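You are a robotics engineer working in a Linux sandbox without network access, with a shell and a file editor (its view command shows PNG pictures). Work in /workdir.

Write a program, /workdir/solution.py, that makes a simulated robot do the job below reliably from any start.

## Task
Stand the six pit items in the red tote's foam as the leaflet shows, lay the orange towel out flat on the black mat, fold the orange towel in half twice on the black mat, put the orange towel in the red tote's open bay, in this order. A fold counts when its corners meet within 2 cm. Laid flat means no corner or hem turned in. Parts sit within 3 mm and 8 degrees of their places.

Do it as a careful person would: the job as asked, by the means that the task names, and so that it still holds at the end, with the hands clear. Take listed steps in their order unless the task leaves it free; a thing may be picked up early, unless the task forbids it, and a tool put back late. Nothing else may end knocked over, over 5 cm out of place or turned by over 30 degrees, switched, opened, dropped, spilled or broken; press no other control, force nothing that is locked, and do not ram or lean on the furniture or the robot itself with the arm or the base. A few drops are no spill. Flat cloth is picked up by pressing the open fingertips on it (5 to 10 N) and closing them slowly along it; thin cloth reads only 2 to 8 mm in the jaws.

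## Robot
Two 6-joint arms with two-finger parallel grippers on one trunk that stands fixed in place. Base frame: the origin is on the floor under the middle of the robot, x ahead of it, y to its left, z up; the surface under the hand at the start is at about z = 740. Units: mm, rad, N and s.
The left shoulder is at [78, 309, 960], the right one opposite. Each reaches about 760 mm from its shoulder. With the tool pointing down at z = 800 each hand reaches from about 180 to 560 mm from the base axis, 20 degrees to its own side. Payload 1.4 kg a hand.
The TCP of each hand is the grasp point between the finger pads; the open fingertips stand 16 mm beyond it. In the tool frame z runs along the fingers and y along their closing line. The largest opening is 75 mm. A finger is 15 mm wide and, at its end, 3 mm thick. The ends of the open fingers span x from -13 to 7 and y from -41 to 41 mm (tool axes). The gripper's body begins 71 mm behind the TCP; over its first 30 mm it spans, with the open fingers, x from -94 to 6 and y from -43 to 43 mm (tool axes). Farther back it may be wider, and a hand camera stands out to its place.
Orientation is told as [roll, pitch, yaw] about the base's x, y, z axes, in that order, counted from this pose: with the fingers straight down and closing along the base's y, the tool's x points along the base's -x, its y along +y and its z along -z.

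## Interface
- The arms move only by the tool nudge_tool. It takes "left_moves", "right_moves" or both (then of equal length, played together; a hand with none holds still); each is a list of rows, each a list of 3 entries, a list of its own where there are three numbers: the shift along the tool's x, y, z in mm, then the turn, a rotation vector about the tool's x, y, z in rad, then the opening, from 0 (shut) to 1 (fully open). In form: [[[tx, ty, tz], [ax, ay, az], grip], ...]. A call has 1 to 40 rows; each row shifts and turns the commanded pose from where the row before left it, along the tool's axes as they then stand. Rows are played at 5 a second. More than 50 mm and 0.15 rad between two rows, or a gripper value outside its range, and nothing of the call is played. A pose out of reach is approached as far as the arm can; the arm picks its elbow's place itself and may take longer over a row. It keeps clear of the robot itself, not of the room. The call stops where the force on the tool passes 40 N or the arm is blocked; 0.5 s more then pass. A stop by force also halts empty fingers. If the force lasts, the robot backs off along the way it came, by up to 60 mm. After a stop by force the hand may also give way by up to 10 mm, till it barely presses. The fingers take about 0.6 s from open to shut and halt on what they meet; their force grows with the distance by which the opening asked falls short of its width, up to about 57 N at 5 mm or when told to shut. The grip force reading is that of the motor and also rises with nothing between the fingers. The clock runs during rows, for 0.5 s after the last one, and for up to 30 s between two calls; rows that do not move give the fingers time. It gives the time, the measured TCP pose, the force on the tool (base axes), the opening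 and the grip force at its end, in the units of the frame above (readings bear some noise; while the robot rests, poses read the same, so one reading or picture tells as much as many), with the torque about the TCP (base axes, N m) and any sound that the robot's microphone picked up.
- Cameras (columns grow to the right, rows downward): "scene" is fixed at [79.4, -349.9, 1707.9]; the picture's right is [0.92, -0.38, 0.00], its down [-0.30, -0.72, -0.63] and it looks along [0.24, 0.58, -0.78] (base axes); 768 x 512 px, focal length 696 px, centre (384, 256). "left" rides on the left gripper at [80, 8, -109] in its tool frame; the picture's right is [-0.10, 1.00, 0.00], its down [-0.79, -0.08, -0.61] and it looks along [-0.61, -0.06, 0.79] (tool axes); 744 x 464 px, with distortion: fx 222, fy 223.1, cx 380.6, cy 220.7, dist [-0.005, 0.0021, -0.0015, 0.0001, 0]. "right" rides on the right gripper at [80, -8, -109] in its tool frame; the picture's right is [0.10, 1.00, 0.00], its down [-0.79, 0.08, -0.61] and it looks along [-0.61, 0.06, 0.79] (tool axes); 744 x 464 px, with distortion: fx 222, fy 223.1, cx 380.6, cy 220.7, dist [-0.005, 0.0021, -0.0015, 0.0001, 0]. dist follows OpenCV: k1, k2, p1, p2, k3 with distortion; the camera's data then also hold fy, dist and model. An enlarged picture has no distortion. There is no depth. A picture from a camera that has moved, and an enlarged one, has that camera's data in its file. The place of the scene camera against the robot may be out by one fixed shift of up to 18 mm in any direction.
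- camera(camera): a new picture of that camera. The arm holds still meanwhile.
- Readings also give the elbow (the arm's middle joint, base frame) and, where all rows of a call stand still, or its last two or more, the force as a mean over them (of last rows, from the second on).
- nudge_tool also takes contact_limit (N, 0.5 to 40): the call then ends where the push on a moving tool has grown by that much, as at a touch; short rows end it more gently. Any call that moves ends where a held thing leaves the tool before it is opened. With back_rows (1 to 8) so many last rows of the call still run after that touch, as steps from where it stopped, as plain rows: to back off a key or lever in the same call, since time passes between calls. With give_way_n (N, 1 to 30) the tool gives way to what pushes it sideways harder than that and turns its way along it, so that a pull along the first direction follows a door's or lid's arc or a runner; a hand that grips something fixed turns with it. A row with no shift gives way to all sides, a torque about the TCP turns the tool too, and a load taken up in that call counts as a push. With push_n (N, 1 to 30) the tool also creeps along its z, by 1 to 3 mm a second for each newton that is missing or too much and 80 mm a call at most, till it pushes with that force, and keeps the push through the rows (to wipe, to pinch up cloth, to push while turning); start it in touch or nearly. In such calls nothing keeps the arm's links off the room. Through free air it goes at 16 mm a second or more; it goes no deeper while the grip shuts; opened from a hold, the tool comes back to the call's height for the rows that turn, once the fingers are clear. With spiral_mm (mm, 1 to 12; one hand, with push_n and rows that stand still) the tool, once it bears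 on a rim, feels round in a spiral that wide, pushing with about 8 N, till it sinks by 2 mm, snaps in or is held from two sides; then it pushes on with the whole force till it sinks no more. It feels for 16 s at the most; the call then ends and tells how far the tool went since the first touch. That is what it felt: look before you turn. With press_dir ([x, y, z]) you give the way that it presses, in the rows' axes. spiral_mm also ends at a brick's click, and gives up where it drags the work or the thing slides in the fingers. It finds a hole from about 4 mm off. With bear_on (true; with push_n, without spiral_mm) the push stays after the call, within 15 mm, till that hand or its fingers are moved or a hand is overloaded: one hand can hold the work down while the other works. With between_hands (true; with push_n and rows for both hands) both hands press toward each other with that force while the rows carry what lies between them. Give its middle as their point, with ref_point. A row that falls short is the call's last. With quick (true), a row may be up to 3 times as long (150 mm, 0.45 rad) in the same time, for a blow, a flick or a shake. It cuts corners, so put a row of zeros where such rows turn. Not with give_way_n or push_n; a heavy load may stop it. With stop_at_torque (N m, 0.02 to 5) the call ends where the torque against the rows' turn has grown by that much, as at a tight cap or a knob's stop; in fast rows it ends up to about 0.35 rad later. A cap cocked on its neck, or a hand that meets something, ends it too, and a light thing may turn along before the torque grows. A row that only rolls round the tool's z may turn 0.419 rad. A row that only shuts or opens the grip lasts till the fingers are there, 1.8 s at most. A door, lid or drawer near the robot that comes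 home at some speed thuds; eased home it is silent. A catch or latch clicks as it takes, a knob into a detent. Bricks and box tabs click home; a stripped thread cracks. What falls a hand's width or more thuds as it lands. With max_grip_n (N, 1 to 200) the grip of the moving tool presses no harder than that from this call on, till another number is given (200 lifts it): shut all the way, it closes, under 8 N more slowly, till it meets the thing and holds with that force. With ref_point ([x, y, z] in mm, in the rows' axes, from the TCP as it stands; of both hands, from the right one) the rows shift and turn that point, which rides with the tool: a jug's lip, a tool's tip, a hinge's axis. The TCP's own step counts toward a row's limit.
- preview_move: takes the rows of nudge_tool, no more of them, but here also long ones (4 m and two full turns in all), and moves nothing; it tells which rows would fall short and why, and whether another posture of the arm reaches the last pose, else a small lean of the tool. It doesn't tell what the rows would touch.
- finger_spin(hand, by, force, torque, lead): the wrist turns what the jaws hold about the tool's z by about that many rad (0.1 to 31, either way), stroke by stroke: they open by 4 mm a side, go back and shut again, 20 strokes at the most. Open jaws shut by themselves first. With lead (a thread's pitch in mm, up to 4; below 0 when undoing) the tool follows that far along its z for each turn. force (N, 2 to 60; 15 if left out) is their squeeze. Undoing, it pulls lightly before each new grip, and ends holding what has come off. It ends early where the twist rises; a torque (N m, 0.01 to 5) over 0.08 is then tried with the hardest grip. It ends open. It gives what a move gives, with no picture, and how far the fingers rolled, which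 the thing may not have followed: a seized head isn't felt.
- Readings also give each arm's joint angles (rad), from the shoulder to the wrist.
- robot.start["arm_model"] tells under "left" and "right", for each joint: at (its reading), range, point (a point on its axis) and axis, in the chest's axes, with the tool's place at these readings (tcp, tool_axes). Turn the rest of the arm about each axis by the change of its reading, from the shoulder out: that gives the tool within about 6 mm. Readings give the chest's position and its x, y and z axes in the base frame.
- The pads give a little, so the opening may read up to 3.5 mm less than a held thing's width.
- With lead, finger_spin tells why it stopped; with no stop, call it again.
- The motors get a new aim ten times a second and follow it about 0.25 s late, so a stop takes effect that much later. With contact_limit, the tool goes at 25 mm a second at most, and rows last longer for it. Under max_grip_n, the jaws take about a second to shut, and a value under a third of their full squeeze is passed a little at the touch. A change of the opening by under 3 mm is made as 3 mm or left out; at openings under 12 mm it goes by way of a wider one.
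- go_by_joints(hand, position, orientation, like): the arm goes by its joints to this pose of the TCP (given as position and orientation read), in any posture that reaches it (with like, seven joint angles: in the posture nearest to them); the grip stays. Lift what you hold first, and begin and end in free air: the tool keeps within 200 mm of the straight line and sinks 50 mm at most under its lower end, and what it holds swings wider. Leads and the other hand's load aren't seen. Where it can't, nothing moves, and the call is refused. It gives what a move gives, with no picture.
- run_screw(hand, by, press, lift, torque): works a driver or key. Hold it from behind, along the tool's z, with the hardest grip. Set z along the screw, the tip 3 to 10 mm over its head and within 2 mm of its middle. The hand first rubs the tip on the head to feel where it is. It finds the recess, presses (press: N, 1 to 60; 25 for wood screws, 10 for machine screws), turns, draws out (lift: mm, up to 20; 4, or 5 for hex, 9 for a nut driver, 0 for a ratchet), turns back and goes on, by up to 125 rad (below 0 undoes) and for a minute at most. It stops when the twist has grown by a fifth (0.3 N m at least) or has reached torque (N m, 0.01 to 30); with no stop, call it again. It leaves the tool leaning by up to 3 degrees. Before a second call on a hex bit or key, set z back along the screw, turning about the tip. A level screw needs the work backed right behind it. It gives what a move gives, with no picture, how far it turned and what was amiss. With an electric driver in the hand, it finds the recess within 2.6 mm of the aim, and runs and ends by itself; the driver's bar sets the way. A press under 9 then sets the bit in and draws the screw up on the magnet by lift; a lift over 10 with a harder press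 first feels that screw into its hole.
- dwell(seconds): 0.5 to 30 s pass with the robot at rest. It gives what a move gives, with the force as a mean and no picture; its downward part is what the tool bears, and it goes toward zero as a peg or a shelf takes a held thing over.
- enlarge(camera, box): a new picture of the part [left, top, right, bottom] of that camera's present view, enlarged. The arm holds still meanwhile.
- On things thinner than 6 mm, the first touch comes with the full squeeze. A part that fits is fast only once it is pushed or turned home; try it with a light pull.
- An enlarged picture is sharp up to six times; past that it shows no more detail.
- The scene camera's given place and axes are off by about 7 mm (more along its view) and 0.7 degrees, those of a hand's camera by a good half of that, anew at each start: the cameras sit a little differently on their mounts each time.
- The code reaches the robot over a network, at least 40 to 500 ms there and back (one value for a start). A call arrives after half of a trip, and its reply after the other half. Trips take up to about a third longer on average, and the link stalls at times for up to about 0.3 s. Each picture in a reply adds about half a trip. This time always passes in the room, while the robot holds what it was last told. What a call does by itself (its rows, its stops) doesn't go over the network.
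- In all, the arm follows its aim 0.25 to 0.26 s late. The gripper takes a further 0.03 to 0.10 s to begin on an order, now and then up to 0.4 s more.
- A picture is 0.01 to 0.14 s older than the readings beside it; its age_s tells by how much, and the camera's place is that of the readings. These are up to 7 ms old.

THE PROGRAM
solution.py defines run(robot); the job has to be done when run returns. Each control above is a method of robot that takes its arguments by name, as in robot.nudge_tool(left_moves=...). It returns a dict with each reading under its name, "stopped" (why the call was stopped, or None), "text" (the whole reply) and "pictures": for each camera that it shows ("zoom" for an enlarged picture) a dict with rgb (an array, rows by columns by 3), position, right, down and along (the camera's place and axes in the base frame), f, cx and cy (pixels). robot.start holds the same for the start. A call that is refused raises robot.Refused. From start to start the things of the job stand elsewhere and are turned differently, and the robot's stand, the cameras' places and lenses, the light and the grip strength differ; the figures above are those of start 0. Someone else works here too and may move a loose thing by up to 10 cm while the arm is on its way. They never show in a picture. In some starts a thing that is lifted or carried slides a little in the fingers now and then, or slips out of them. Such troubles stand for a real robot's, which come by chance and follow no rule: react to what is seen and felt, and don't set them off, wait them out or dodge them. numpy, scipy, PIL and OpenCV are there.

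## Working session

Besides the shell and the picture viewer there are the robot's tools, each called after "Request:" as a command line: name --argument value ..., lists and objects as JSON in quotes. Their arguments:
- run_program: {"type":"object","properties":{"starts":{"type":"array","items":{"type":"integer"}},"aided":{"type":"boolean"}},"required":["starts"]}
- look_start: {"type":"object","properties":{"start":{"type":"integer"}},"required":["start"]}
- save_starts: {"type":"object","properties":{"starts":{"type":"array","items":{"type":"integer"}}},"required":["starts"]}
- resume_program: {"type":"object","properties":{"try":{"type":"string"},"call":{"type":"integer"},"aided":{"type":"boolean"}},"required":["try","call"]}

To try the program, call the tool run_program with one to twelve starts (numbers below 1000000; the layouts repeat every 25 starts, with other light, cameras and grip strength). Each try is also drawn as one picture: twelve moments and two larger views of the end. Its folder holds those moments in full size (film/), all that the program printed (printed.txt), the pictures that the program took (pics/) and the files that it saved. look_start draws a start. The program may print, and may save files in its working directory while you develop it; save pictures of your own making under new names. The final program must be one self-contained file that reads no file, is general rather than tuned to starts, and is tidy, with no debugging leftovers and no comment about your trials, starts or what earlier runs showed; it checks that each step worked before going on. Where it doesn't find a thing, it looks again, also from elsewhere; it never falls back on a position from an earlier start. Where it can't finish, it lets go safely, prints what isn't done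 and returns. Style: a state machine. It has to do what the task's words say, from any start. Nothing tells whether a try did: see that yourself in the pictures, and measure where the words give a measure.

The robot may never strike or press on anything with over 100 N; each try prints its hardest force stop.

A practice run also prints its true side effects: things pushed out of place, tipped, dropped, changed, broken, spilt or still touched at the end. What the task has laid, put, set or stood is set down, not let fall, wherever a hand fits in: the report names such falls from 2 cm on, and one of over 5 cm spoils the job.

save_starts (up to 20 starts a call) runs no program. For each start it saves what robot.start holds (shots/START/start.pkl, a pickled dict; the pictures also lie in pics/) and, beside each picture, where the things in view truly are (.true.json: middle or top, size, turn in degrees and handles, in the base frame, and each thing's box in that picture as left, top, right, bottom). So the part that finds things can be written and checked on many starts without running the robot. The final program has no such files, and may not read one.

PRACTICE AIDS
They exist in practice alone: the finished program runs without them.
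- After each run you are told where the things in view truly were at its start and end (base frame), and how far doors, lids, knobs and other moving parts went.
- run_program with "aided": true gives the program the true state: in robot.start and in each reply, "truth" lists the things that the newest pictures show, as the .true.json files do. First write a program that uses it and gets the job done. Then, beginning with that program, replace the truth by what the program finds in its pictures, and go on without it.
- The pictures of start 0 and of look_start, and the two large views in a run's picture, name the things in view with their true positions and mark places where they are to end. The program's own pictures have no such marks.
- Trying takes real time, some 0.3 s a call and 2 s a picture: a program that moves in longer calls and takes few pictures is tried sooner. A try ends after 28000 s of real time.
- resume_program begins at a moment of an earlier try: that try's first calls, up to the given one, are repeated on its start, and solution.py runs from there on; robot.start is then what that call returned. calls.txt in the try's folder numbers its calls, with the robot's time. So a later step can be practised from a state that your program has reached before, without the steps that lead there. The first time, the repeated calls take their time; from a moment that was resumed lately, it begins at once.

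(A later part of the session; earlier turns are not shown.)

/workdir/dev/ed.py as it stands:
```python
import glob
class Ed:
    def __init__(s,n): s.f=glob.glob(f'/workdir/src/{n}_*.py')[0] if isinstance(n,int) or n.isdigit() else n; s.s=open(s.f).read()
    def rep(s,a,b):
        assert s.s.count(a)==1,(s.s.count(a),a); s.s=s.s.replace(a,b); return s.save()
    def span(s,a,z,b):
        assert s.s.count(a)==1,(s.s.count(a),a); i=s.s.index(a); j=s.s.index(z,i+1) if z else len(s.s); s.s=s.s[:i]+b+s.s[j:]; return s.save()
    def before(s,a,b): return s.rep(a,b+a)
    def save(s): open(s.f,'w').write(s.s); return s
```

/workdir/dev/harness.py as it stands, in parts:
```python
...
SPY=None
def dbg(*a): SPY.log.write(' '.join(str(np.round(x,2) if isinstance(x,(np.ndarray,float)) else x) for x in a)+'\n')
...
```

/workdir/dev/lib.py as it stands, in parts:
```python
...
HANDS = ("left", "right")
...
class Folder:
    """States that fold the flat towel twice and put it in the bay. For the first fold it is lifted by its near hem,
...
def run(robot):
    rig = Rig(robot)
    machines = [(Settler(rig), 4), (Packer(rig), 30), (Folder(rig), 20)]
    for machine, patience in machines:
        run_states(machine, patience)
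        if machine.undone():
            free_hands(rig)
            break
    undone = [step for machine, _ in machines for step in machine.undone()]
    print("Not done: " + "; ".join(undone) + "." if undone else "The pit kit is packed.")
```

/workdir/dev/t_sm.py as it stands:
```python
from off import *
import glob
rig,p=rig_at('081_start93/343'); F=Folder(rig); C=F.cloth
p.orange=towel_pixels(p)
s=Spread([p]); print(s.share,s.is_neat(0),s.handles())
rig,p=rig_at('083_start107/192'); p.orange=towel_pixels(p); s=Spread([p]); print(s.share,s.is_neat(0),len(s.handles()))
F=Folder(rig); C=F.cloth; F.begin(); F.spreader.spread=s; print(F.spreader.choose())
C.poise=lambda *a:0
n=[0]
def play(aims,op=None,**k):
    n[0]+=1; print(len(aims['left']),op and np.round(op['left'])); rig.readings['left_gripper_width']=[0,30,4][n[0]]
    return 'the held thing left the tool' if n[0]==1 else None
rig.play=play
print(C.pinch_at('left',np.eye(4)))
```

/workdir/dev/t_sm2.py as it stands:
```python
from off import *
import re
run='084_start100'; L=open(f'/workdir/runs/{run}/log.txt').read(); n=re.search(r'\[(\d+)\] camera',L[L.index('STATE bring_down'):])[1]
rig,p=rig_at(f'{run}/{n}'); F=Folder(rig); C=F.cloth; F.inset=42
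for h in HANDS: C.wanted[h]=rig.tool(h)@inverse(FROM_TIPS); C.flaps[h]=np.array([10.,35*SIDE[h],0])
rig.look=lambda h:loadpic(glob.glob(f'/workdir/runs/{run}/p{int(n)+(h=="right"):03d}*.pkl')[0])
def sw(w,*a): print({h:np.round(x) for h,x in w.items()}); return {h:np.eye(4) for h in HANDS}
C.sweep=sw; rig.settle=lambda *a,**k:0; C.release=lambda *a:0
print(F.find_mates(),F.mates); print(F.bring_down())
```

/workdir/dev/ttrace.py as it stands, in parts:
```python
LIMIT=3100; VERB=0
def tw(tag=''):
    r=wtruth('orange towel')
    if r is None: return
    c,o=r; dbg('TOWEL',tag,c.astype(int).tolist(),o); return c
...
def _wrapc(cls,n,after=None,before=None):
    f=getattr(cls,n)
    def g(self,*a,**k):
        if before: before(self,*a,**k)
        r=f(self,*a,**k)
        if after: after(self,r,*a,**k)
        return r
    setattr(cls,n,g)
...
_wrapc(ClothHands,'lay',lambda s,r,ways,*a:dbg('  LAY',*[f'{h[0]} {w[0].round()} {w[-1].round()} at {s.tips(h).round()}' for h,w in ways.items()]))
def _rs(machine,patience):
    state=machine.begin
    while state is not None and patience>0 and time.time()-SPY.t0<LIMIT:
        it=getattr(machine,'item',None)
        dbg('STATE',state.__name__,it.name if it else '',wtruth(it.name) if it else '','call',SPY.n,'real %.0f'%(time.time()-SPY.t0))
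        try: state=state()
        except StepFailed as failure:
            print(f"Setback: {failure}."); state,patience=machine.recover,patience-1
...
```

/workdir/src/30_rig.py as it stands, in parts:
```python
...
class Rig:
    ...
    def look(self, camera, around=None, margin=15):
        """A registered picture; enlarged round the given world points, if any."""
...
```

View /tmp/m.png

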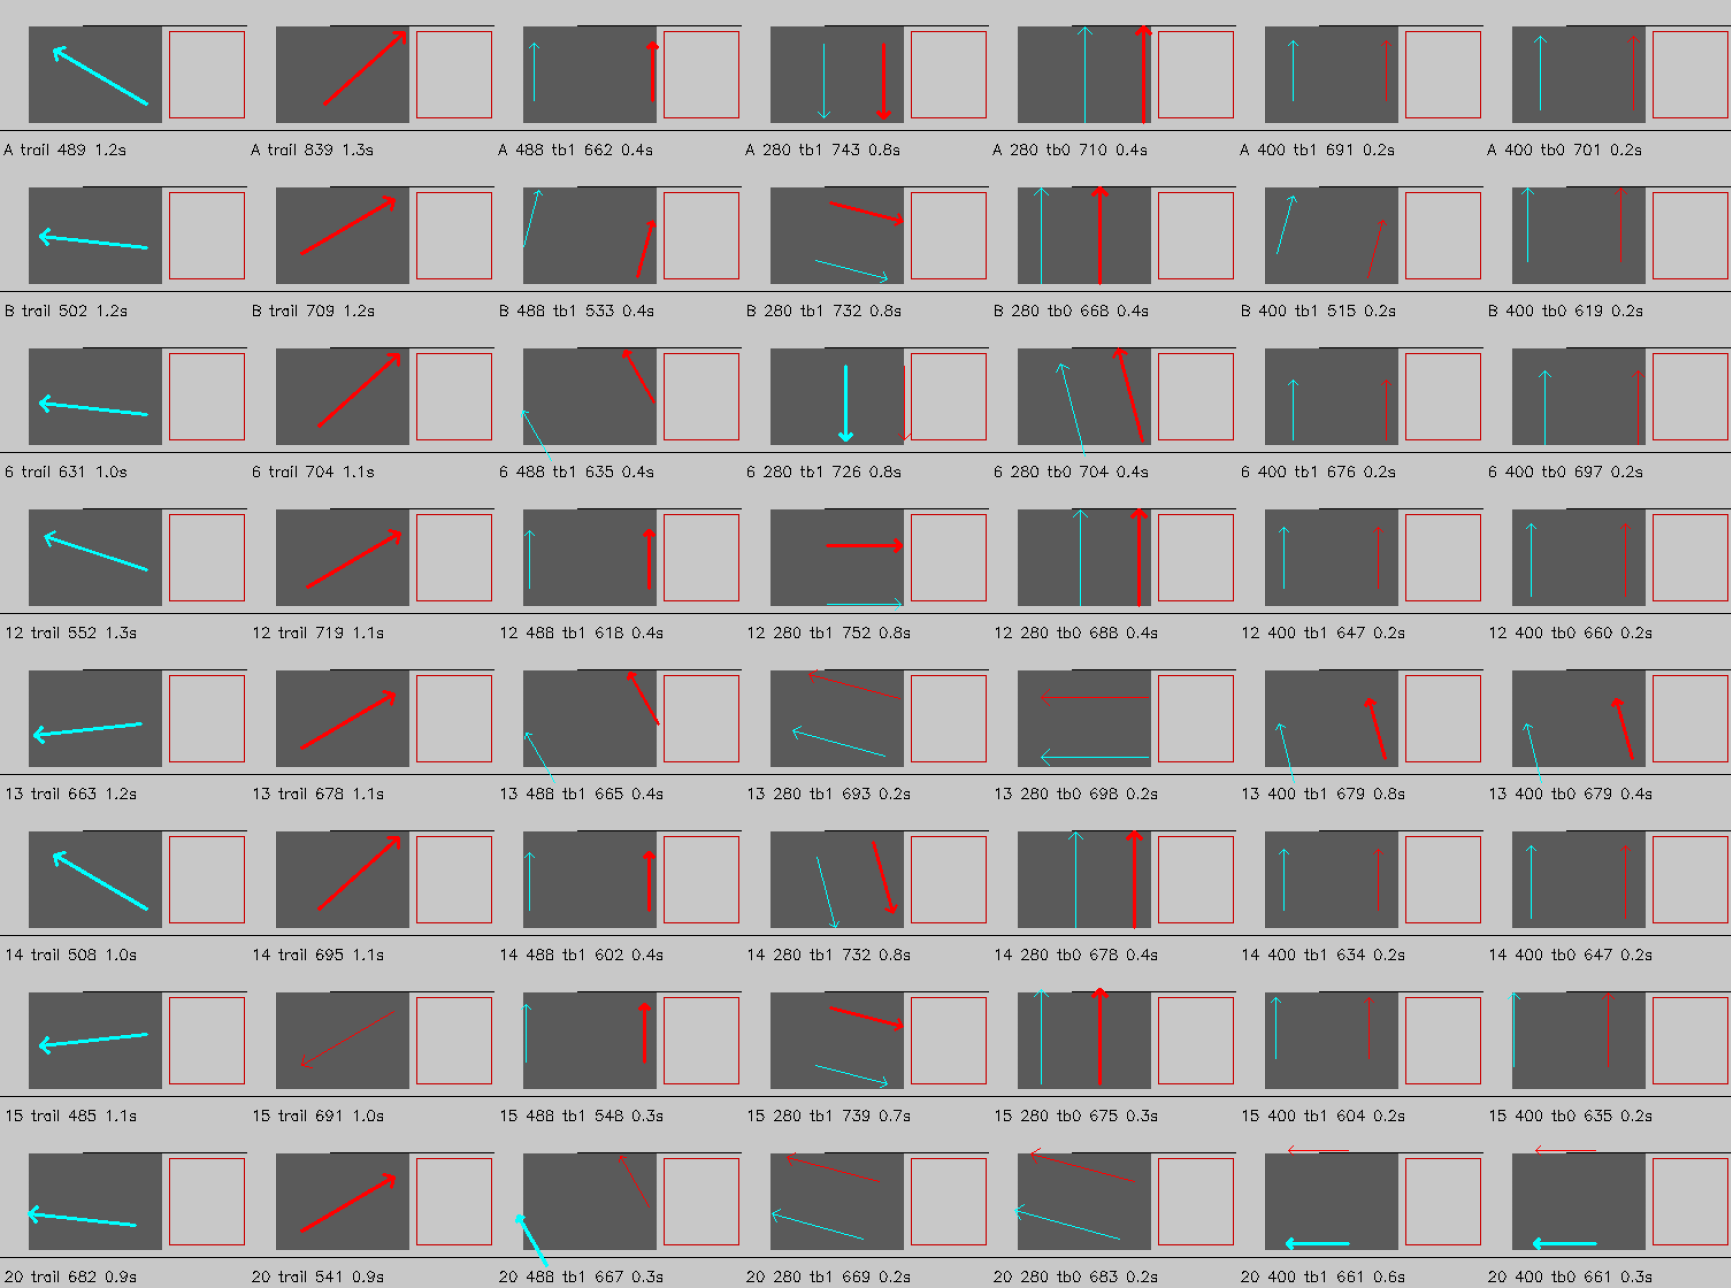

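```bash
cd /workdir/dev; cat > e_.py <<'E'
from ed import Ed
Ed(90).rep("(Folder(rig), 20)","(Folder(rig), 40)")
e=Ed('/workdir/dev/ttrace.py')
e.rep("LIMIT=3100","LIMIT=3300")
e.before("def _rs(machine","""def _dg(s,r,ways,*a):
    if len(ways)==2 and s.span()>400:
        for h in HANDS: s.rig.look(h)
        dbg('  DIAGPICS',SPY.n); tw('diag')
_wrapc(ClothHands,'lay',_dg)
""")
E
python3 e_.py; python3 build.py; python3 t_sm.py 2>&1 | tail -8 | cut -c1-200; python3 t_sm2.py 2>&1 | tail -12 | cut -c1-200; cat ../src/30_rig.py
```

```text
0.9388125 False [Corner(place=array([-152.99998622, -187.81147471]), inward=np.float64(0.7296005965052679), angle=np.float64(1.6823940733737546), blunt=np.float64(2.159415908279272), doubt=np.float64(
0.19766964285714286 False 7
<bound method Spreader.trail of <lib.Spreader object at 0x7f5211a79090>>
56 [52. 52. 52. 52. 52. 52. 52. 52. 52. 52. 52. 52. 52. 52. 52. 52. 52. 52. 52. 52. 52. 52. 52. 52. 52. 52. 52. 52. 52. 52. 52. 52. 52. 52. 52. 52. 52. 47. 43. 38. 33. 28. 24. 19. 14.  9.  5.  0.  0.
  0.  0.  0.  0.  0.  0.  0.]
48 [28. 28. 28. 28. 28. 28. 28. 28. 28. 28. 28. 28. 28. 28. 28. 28. 28. 28. 28. 28. 28. 28. 28. 28. 28. 28. 28. 28. 28. 28. 28. 28. 28. 28. 24. 19. 14.  9.  5.  0.  0.  0.  0.  0.  0.  0.  0.  0.]
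True
{'left': array([[-16., 135.,  62.]]), 'right': array([[  10., -176.,   62.]])}
<bound method Folder.bring_down of <lib.Folder object at 0x7f7c978fd400>> {'left': Corner(place=array([-65.38302807, 170.        ]), inward=np.float64(-0.8132933203105658), angle=np.float64(1.62658664
{'left': array([[-43., 135.,  45.]]), 'right': array([[ -17., -176.,   45.]])}
{'left': array([[-53., 135.,  26.]]), 'right': array([[ -27., -176.,   26.]])}
<bound method Folder.check_folds of <lib.Folder object at 0x7f7c978fd400>>
# ---------------------------------------------------------------- moving and looking

NEVER = 1e3
NO_LAYER = 0.8


@dataclass
class Block:
    """An upright obstacle: the pose of its foot, its radius or half sides, and its height."""
    frame: np.ndarray
    half: tuple
    height: float
    hollow: bool = False

    @property
    def top(self):
        return self.frame[2, 3] + self.height

    def across(self, points):
        """Level distance from the obstacle's side."""
        local = (points - self.frame[:3, 3]) @ self.frame[:3, :2]
        if len(self.half) == 1:
            return length(local) - self.half[0]
        across = corner_distance(abs(local[..., 0]) - self.half[0], abs(local[..., 1]) - self.half[1])
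        return abs(across + 1.5) - 1.5 if self.hollow else across

    def corners(self, spacing=10):
        foot = outline(self.half, spacing)[0]
        return carry(self.frame, np.vstack([at_height(foot, 0.0), at_height(foot, self.height)]))


@dataclass
class Heap:
    """An upright obstacle over a convex outline that runs anticlockwise."""
    foot: np.ndarray
    top: float

    def across(self, points):
        outward = unit(np.roll(self.foot, -1, 0) - self.foot)[:, ::-1] * [1, -1]
        return (points[..., :2] @ outward.T - np.sum(self.foot * outward, 1)).max(-1)

    def corners(self):
        return np.vstack([at_height(self.foot, 0.0), at_height(self.foot, self.top / 2)])


def corner_distance(a, b):
    """Signed distance from a right-angled corner, given those from its two sides."""
    return np.hypot(np.maximum(a, 0), np.maximum(b, 0)) + np.minimum(np.maximum(a, b), 0)


def room_distance(points):
    """Distance to what stands round the mat: sill, window, leaflet, and the next table's things."""
    x, y, z = np.moveaxis(points, -1, 0)
    sill = np.maximum(320 - y, z - 140)
    window = 385 - y
    leaflet = np.maximum(np.maximum(0.9 * (172 + 0.45 * z - x), y - 40), z - 270)
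    next_table = np.maximum(y + 565, z - 80)
    return np.minimum(np.minimum(sill, window), np.minimum(leaflet, next_table))


def between(a, b, speed, turn_speed=0.12):
    """Poses on the straight way from a to b, one for each row."""
    twist = twist_between(a, b)
    count = int(np.ceil(max(length(twist[3:]) / speed, length(twist[:3]) / turn_speed, 1)))
    return [twisted(a, twist * (i + 1) / count) for i in range(count)]


class Rig:
    """The robot, moved and read in the world frame."""

    def __init__(self, robot):
        self.robot = robot
        self.readings = dict(robot.start)
        self.aim = {hand: self.read(hand) for hand in HANDS}
        self.opening = {hand: min(self.width(hand), FULL_OPENING) for hand in HANDS}
        self.calibration = None
        self.blocks = {}
        self.filled = set()
        self.load = dict.fromkeys(HANDS)
        self.pressed = set()
        self.lenses = {}

    def call(self, control, **arguments):
        try:
            reply = getattr(self.robot, control)(**arguments)
        except self.robot.Refused as refusal:
            raise StepFailed(f"{control} was refused: {refusal}") from refusal
        self.readings.update(reply)
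        return reply

    def read(self, hand):
        turn = Rotation.from_euler("xyz", self.readings[hand + "_orientation"]).as_matrix()
        return pose(self.readings[hand + "_position"], turn @ TOOL_DOWN)

    def joints(self, hand):
        return np.delete(self.readings[hand + "_joint angles"], 2)

    def width(self, hand):
        return self.readings[hand + "_gripper_width"]

    def tool(self, hand):
        return self.calibration.true_pose(hand, self.read(hand), self.joints(hand))

    def root(self, hand):
        return carry(self.calibration.base, arm_root(hand)[None])[0]

    def solve(self, hand, tools):
        return solve_joints(hand, inverse(self.calibration.base) @ tools)

    def hand_points(self, hand, opening=None):
        """Tool-frame points and radii of the hand as it is, with its load, or of the bare hand at an opening."""
        points, radii = hand_balls(self.width(hand) if opening is None else opening)
        if self.load[hand] is None or opening is not None:
            return points, radii
        return np.vstack([points, self.load[hand]]), np.r_[radii, np.zeros(len(self.load[hand]))]

    def body(self, hand, q, opening=None):
        """World points and radii of the whole arm and of what it holds."""
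        arm, arm_radii = arm_balls(hand, q)
        points, radii = self.hand_points(hand, opening)
        points = np.concatenate([carry(link_frames(hand, q)[6], points), arm], -2)
        return carry(self.calibration.base, points), np.r_[radii, arm_radii]

    def bulk(self, hand, q):
        """A few large balls round the arm, for keeping the two arms apart."""
        arm, radii = arm_balls(hand, q)
        balls = np.vstack([HAND_BALLS, [(-5, 0, -5, 25), (-25, 35, -55, 40), (-25, -35, -55, 40), (-60, 0, -85, 55)]])
        frames = link_frames(hand, q)
        joints = [carry(frames[0], -np.outer((0, 60), UP)), carry(frames[1], UPPER_ARM * UP[None])]
        points = np.concatenate([carry(frames[6], balls[:, :3]), *joints, arm], -2)
        return carry(self.calibration.base, points), np.r_[balls[:, 3], 65, 65, 80, radii]

    def arms_apart(self, hand, q, other_q):
        (a, a_radii), (b, b_radii) = self.bulk(hand, q), self.bulk(OTHER[hand], other_q)
        return (length(a[..., :, None, :] - b[..., None, :, :]) - a_radii[:, None] - b_radii).min((-1, -2))

    def crowding(self, hand, q):
        """What it costs to come near the other arm while that holds something and cannot make way."""
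        return 0.1 * np.maximum(60 - self.arms_apart(hand, q, self.joints(OTHER[hand])), 0) * self.holds(OTHER[hand])

    def pocket(self, item):
        return self.calibration.tote @ flat_pose(*item.middle, 0, POCKET_FLOOR)

    def obstacles(self):
        base, tote = self.calibration.base, self.calibration.tote
        return {"trunk": Block(base @ pose([45, 0, 790]), (132, 442), 67),
                "mast": Block(base @ pose([-30, 0, 850]), (60,), 1000),
                "rim": Block(tote, tuple(TOTE_HALF), RIM_TOP, hollow=True),
                "foam": Block(tote @ flat_pose(*FOAM_MIDDLE, 0), tuple(FOAM_HALF), FOAM_TOP), **self.blocks}

    def distance(self, points, spare=()):
        """Distance from points to the nearest obstacle that is not spared."""
        nearest = room_distance(points)
        if "table" not in spare:
            nearest = np.minimum(nearest, points[..., 2])
        for name, block in self.obstacles().items():
            if name not in spare:
                nearest = np.minimum(nearest, corner_distance(block.across(points), points[..., 2] - block.top))
        return nearest

    def pose_costs(self, hand, tools, opening, spare=()):
        """How awkward each tool pose is for working on the table; NEVER or more where it cannot be taken."""
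        costs = np.full(tools.shape[:-2], NEVER)
        lean = np.arccos(np.clip(-tools[..., 2, 2], -1, 1))
        index = np.nonzero(lean < 1.0)
        q, margin = self.solve(hand, tools[index])
        margin = np.minimum(margin, self.solve(hand, shifted(tools[index], 50 * UP))[1] + 0.1)
        index, q, margin = tuple(axis[margin > 0.05] for axis in index), q[margin > 0.05], margin[margin > 0.05]
        points, radii = self.body(hand, q, opening)
        floor = (self.distance(points, (*spare, *self.blocks)) - radii).min(-1)
        room = (self.distance(points, (*spare, "table", "foam", "rim", "towel")) - radii).min(-1)
        costs[index] = (lean[index] ** 2 + 6 * np.maximum(0.25 - margin, 0) + 0.1 * abs(q[:, 5])
                        + 0.02 * np.maximum(7 - room, 0) ** 2 + NEVER * ((floor < 0) | (room < -5)))
        if "towel" in self.blocks and "towel" not in spare:
            costs[index] += 0.03 * np.maximum(-(self.distance(points, spare) - radii).min(-1), 0)
        return costs

    def clearance(self, hand, q, spare=(), opening=None):
        points, radii = self.body(hand, q, opening)
        return (self.distance(points, spare) - radii).min(-1)

    def play(self, aims, openings=None, **options):
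        """Plays base-frame aims row by row; tells why the robot stopped, or None."""
        count, reached, strayed = max(len(way) for way in aims.values()), dict(self.aim), set()
        for first in range(0, count, 40):
            moves = {}
            for hand, way in aims.items():
                rows = moves[hand + "_moves"] = []
                widths = np.broadcast_to((openings or {}).get(hand, self.opening[hand]), count)
                for i in range(first, min(first + 40, count)):
                    goal = way[min(i, len(way) - 1)]
                    step = inverse(reached[hand]) @ goal
                    reached[hand], self.opening[hand] = goal, float(np.clip(widths[i], 0, FULL_OPENING))
                    rows.append([step[:3, 3].tolist(), to_rotvec(step[:3, :3]).tolist(),
                                 self.opening[hand] / FULL_OPENING])
            reply = self.call("nudge_tool", **moves, **options)
            for hand in aims:
                if reply["stopped"] or f"{hand} hand out of reach" in reply["text"] or "push_n" in options:
                    strayed.add(hand)
                self.aim[hand] = self.read(hand) if hand in strayed else reached[hand]
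            self.pressed |= strayed
            if reply["stopped"]:
                return reply["stopped"]
        return None

    def hang_free(self, hand):
        """Once a hand that pressed on something or strayed is in free air again, its aim is where it is."""
        if self.joints(hand)[2] < ELBOW_STRAIGHT:
            self.bend_elbow(hand)
        behind = twist_between(self.aim[hand], self.read(hand))
        if hand in self.pressed or length(behind[3:]) > 28 or length(behind[:3]) > 0.1:
            self.aim[hand] = self.read(hand)
            self.pressed.discard(hand)

    def bend_elbow(self, hand):
        """An elbow that has gone past straight has to come back by its joints."""
        q = self.joints(hand)
        q = np.clip(q + (0.6 - q[2]) * np.array([0, -0.6, 1, -0.4, 0, 0]), JOINT_LOW + 0.05, JOINT_HIGH - 0.05)
        tool = link_frames(hand, q)[6]
        with suppress(StepFailed):
            self.call("go_by_joints", hand=hand, position=tool[:3, 3].tolist(), like=np.insert(q, 2, 0).tolist(),
                      orientation=Rotation.from_matrix(tool[:3, :3] @ TOOL_DOWN).as_euler("xyz").tolist())
        self.pressed.add(hand)

    def move(self, hand, goal, speed=30, opening=None, **options):
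        """Takes one hand straight to a world pose, at so many mm a row."""
        way = between(self.aim[hand], self.calibration.reading_for(hand, goal), speed)
        return self.play({hand: way}, None if opening is None else {hand: opening}, **options)

    def shift(self, hand, by, speed=20, **options):
        """Shifts the hand's aim by a world vector."""
        goal = shifted(self.aim[hand], np.asarray(by) @ self.calibration.base[:3, :3])
        return self.play({hand: between(self.aim[hand], goal, speed)}, **options)

    def lower(self, hand, goal, limit=12):
        """Takes a hand down to a world pose, keeping its present lag; tells whether it met something. The joints'
        friction may stop it too, so it goes on more gently for as long as it gets ahead."""
        left = np.inf
        for force in [limit] + [limit / 2] * 7:
            miss = twist_between(self.read(hand), self.calibration.reading_for(hand, goal))
            if length(miss[3:]) > left - 4:
                break
            left = length(miss[3:])
            if not self.play({hand: between(self.aim[hand], twisted(self.aim[hand], miss), 5)}, contact_limit=force):
                return False
        return True

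    def lift(self, hand, by, speed=12):
        """Raises a hand until it truly has risen, however deep its aim lay."""
        top = self.tool(hand)[2, 3] + by
        for _ in range(5):
            self.shift(hand, (top - self.tool(hand)[2, 3]) * UP, speed)
            if self.tool(hand)[2, 3] > top - by / 3:
                break
        self.hang_free(hand)

    def settle(self, hand, goal, within=0.6, tries=5):
        """Works the soft, sticky joints up to a nearby pose."""
        for _ in range(tries):
            miss = twist_between(self.read(hand), self.calibration.reading_for(hand, goal))
            if length(miss[3:] * [1, 1, 0.6]) < within and length(miss[:3]) < 0.02:
                return
            aim = twisted(self.aim[hand], miss * np.repeat([0.5, 0.9], 3))
            self.play({hand: between(self.aim[hand], aim, 10) + [aim]})

    def grip(self, hand, opening, rows=1, **options):
        widths = np.linspace(min(self.width(hand), FULL_OPENING), opening, rows + 1)[1:]
        return self.play({hand: [self.aim[hand]] * rows}, {hand: widths}, **options)

    def holds(self, hand):
        return self.load[hand] is not None and self.width(hand) > NO_LAYER

    def let_go(self, hand):
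        """Sets down what the hand holds, opens the fingers, wide for cloth, and, if the hand is low, raises it."""
        if self.holds(hand):
            self.lower(hand, shifted(self.tool(hand), -self.tool(hand)[2, 3] * UP), limit=9)
        self.load[hand] = None
        if self.opening[hand] < 1:
            self.grip(hand, self.width(hand) + (16 if self.width(hand) > 10 else 50), rows=3)
        height = self.tool(hand)[2, 3]
        if height < 95:
            self.lift(hand, 115 - height, speed=20)

    def route(self, hand, goal_q, spare=()):
        """Postures on a clear way through the joints' space."""
        start, other_q = self.joints(hand), self.joints(OTHER[hand])
        share = np.linspace(0, 1, 25)[:, None]
        straight = start + share * (goal_q - start)
        rng = np.random.default_rng(0)

        def room(q):
            return np.min([self.clearance(hand, q, spare), self.arms_apart(hand, q, other_q),
                           shoulder_gap(hand, link_frames(hand, q)[6])], 0)

        ends = room(np.array([start, goal_q]))
        need = np.minimum(25, np.minimum(ends[0] - 1 + 120 * share[:, 0], ends[1] - 1 + 120 * share[::-1, 0]))
        bow, shape = np.zeros((2, 6)), np.sin(np.pi * share * [1, 2])
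        for size, count in ((0, 1), (0.2, 60), (0.3, 80), (0.3, 80), (0.2, 80)):
            bows = bow + size * rng.normal(size=(count, 2, 6)) * [[1], [0.4]] * [0.5, 1, 1, 1, 0.5, 0.3]
            bows[0] = bow
            ways = np.clip(straight + shape @ bows, np.minimum(JOINT_LOW + 0.02, straight),
                           np.maximum(JOINT_HIGH - 0.02, straight))
            lack = np.maximum(need - room(ways), 0)
            best = np.argmin(lack.sum(1) + 3 * length(bows.reshape(count, -1)))
            bow = bows[best]
            if lack[best].max() < 1:
                return ways[best]
        if (room(ways[best]) < np.minimum(need, 8)).any():
            raise StepFailed(f"the {hand} arm has no clear way")
        return ways[best]

    def travel(self, hand, goal, opening=None, spare=(), speed=45):
        """Takes one hand through free air to a world pose."""
        self.hang_free(hand)
        goal_q, margin = solve_joints(hand, self.calibration.reading_for(hand, goal))
        if margin < -0.25:
            raise StepFailed(f"the {hand} arm does not reach")
        way = self.route(hand, np.clip(goal_q, JOINT_LOW + 0.01, JOINT_HIGH - 0.01), spare)
        self.pass_through({hand: link_frames(hand, way[1:])[6]}, speed, opening)

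    def glide(self, hand, goal, gap=15, speed=15):
        """Carries a load level and low, round or over what is in the way, so that it cannot fall far."""
        self.hang_free(hand)
        start, share = self.tool(hand), np.linspace(0, 1, 40)[:, None]
        turn = goal[:3, :3] @ start[:3, :3].T
        yaw = np.arctan2(turn[1, 0] - turn[0, 1], turn[0, 0] + turn[1, 1])
        tilts = from_rotvec(share * to_rotvec(turn_about(2, -yaw) @ turn)) @ start[:3, :3]
        turns = turn_about(2, share.T * [[yaw], [yaw - np.copysign(2 * np.pi, yaw)]]) @ tilts
        bows = np.random.default_rng(0).normal(size=(60, 2, 2)) * np.linspace(0, 90, 60)[:, None, None] * [[1], [0.5]]
        places = start[:3, 3] + share * (goal - start)[:3, 3] + at_height(np.sin(np.pi * share * [1, 2]) @ bows, 0.0)
        tools = pose(places[:, None], turns).reshape(-1, len(share), 4, 4)
        points, radii = self.hand_points(hand)
        points = carry(tools, points)
        ground = np.zeros(points.shape[:-1])
        for block in self.obstacles().values():
            beside = block.across(points) - radii
            neared = (beside < np.maximum(beside[:, [0, -1]].min(1, keepdims=True) - 2, 3)).any(1, keepdims=True)
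            ground = np.maximum(ground, (block.top + 5) * (neared & (beside < 22)))
        lift = maximum_filter1d(np.maximum(ground + radii + gap - points[..., 2], 0).max(-1), 3)
        tools[..., 2, 3] += lift
        q, margin = self.solve(hand, tools)
        room = np.minimum((room_distance(points + lift[..., None, None] * UP) - radii).min(-1),
                          self.arms_apart(hand, q, self.joints(OTHER[hand])))
        bad = (margin < np.minimum(0.15, margin[:, [0, -1]].min(1, keepdims=True) - 0.01).clip(0.02))
        bad |= (room < min(gap, room[:, [0, -1]].min() - 1))
        cost = np.sum(length(np.diff(tools[..., :3, 3], axis=1)) * (20 + lift[:, 1:]), 1) + 1e7 * bad.any(1)
        if cost.min() >= 1e7:
            return self.travel(hand, shifted(goal, 25 * UP), speed=speed)
        self.pass_through({hand: [self.calibration.reading_for(hand, tool) for tool in tools[cost.argmin()]]}, speed)

    def pass_through(self, marks, speed, opening=None, slack=35):
        """Plays equally long chains of base-frame aims, one for each hand, at an even pace."""
        marks = {hand: [self.aim[hand], *way] for hand, way in marks.items()}
        steps = {hand: np.array([twist_between(a, b) for a, b in zip(way, way[1:])]) for hand, way in marks.items()}
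        quick = bool(speed >= 50)
        pace = np.max([np.maximum(length(way[:, 3:]) / speed, length(way[:, :3]) / (0.4 if quick else 0.135))
                       for way in steps.values()], 0)
        time = np.r_[0, np.cumsum(pace + 1e-6)]
        rows = np.interp(np.linspace(0, time[-1], int(np.ceil(time[-1])) + 1)[1:-1], time, np.arange(len(time)))
        aims = {hand: [twisted(way[int(row)], steps[hand][int(row)] * (row % 1)) for row in rows] + way[-1:] * 2
                for hand, way in marks.items()}
        stopped = self.play(aims, None if opening is None else dict.fromkeys(marks, opening), quick=quick)
        for hand, way in marks.items():
            if stopped or length(self.read(hand)[:3, 3] - way[-1][:3, 3]) > slack:
                raise StepFailed(f"the {hand} arm fell short ({stopped or 'out of reach'})")

    def rest_pose(self, hand):
        """A raised pose near the arm's own shoulder that is clear of the room and of the work."""
        swings = np.radians(np.arange(-50, 80, 10))
        q = np.tile([0, -0.55, 2.15, 1.2, np.pi / 2, 0], (len(swings), 1))
        q[:, 0] = -swings
        merit = np.minimum(self.clearance(hand, q), 50) - 10 * abs(swings - 0.45)
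        return self.calibration.true_pose(hand, link_frames(hand, q[merit.argmax()])[6], q[merit.argmax()])

    def rest(self, hand):
        goal = self.rest_pose(hand)
        if length(goal[:3, 3] - self.tool(hand)[:3, 3]) > 60:
            self.travel(hand, goal)

    def calibrate(self, pictures):
        """Starts the calibration from pictures of the present moment; tells whether they show the station."""
        mat = find_mat(pictures)
        if mat is None:
            return False

        def agreement(order):
            self.calibration = Calibration(mat, pictures[0].stated[:3, 2])
            for picture in order:
                if picture.camera != "scene":
                    self.calibration.see_fingers(picture, self.width(picture.camera))
                self.register(picture)
            return sum(picture.merit for picture in order)

        merit = agreement(max((pictures[i:] + pictures[:i] for i in range(len(pictures))), key=agreement))
        self.calibration.settled = True
        return merit > 60

    def register(self, picture):
        """Finds the picture's true pose, with the robot's own parts masked out."""
        hand = picture.camera
        picture.hidden[:] = 0
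        arm = () if hand == "scene" else (self.read(hand), self.joints(hand))
        picture.frame, _ = self.calibration.camera_frame(picture, *(arm or (None, None)))
        for other in HANDS:
            tool = self.tool(other)
            parts = [finger_points(self.width(other), side) for side in (1, -1)] + [BODY_CORNERS]
            if other == hand:
                parts = [piece for finger in parts[:2] for piece in (finger[:24], finger[18:])] + parts[2:]
                parts.append(np.array(list(itertools.product((-14, -44), (-32, 32), (-100, -175))), float))
            else:
                picture.hide_balls(*self.body(other, self.joints(other)))
            for points in parts:
                if other == hand or picture.depth(carry(tool, points)).min() > 30:
                    picture.hide_hull(carry(tool, points), 1.0 if other == hand else 6)
        trunk = self.obstacles()["trunk"].corners(spacing=20)
        if (picture.depth(trunk) > 20).any():
            picture.hide_hull(trunk[picture.depth(trunk) > 20], 0)
        by_robot = picture.hidden.copy()
        loads = [carry(self.tool(other), load) for other, load in self.load.items() if load is not None]
        for points in loads + [block.corners() for name, block in self.blocks.items() if name != "towel"]:
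            if len(points) and picture.depth(points).min() > 20:
                picture.hide_hull(points, 2)
        picture.covered = cv2.dilate(picture.hidden, np.ones((9, 9)))
        picture.orange = towel_pixels(picture)
        picture.hidden[cv2.dilate(cv2.erode(picture.orange, np.ones((5, 5))), np.ones((9, 9))) > 0.5] = 255
        self.calibration.see_station(picture, *arm, filled=self.filled)
        self.blocks.update({name: block_of(ITEMS[name], self.pocket(ITEMS[name])) for name in self.filled})
        picture.hidden = by_robot
        add_bleached(picture)
        return picture

    def snapshot(self, camera):
        self.lenses[camera] = self.call("camera", camera=camera)["pictures"][camera]
        return Picture(self.lenses[camera], camera)

    def look(self, camera, around=None, margin=15):
        """A registered picture; enlarged round the given world points, if any."""
        if around is None or camera == "scene":
            lens = self.register(self.snapshot(camera))
            if around is None:
                return lens
        else:
            lens = Picture(self.lenses[camera], camera)
            lens.frame, _ = self.calibration.camera_frame(lens, self.read(camera), self.joints(camera))
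        pixels = np.clip(lens.project(around), 0, lens.size)
        low, high = pixels.min(0) - margin, pixels.max(0) + margin
        size = lens.size * np.clip(((high - low) / lens.size).max(), 1 / 5.5, 0.97)
        corner = np.clip((low + high - size) / 2, 0, lens.size - size)
        reply = self.call("enlarge", camera=camera, box=np.r_[corner, corner + size].astype(int).tolist())
        return self.register(Picture(reply["pictures"]["zoom"], camera))

    def viewpoint(self, hand, target, distance, steep=1.0, gaze=0.3):
        """A clear tool pose whose camera sees the target, ahead of the fingertips, from high above."""
        azimuth, lean, roll, far, ahead = (grid.ravel() for grid in np.meshgrid(
            heading(target - self.root(hand)) + np.radians([-30, -15, 0, 15, 30]), np.radians(np.arange(-18, 80, 8)),
            [0.0], distance * np.array([0.85, 1, 1.2, 1.5]), np.radians([12, 18, 24, 30])))
        turn = tool_turn(azimuth, lean, roll)
        sight = np.column_stack([-np.sin(ahead), 0 * ahead, np.cos(ahead)]) * far[:, None]
        tools = pose(target - np.einsum("nij,nj->ni", turn, sight + camera_mount(hand)[:3, 3]), turn)
        q, margin = self.solve(hand, tools)
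        cost = (steep * abs(lean + ahead) + abs(np.log(far / distance)) + 1.5 * abs(ahead - gaze)
                + 0.2 * abs(q[:, 5]) + 20 * np.maximum(0.1 - margin, 0)
                + 0.1 * np.maximum(35 - self.clearance(hand, q), 0) + self.crowding(hand, q))
        return tools[cost.argmin()]

    def nearest_hand(self, place):
        return min(HANDS, key=lambda hand: length(self.root(hand) - place))

    def lookouts(self):
        """Hands and the places that they look at in a search, nearest to where a hand is first."""
        targets = at_height(np.array([(0, -110), (-10, -390), (0, 130), (-130, -230), (130, -230)]), 0.0)
        pairs = [(hand, target) for hand in HANDS for target in targets if length(self.root(hand) - target) < 800]
        return sorted(pairs, key=lambda pair: length(self.tool(pair[0])[:3, 3] - pair[1]))

    def make_way(self, hand, goal):
        """Rests the other arm if it is free and near this hand's way to the goal."""
        way = np.linspace(self.joints(hand), self.solve(hand, goal)[0], 8)
        if not self.holds(OTHER[hand]) and self.arms_apart(hand, way, self.joints(OTHER[hand])).min() < 70:
            self.rest(OTHER[hand])

    def go(self, hand, goal, **options):
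        self.make_way(hand, goal)
        self.travel(hand, goal, **options)
```

```bash
cd /workdir/dev; python3 build.py ttrace.py full.py; cp -r ../src ../old/src088
```

```text
(no output)
```

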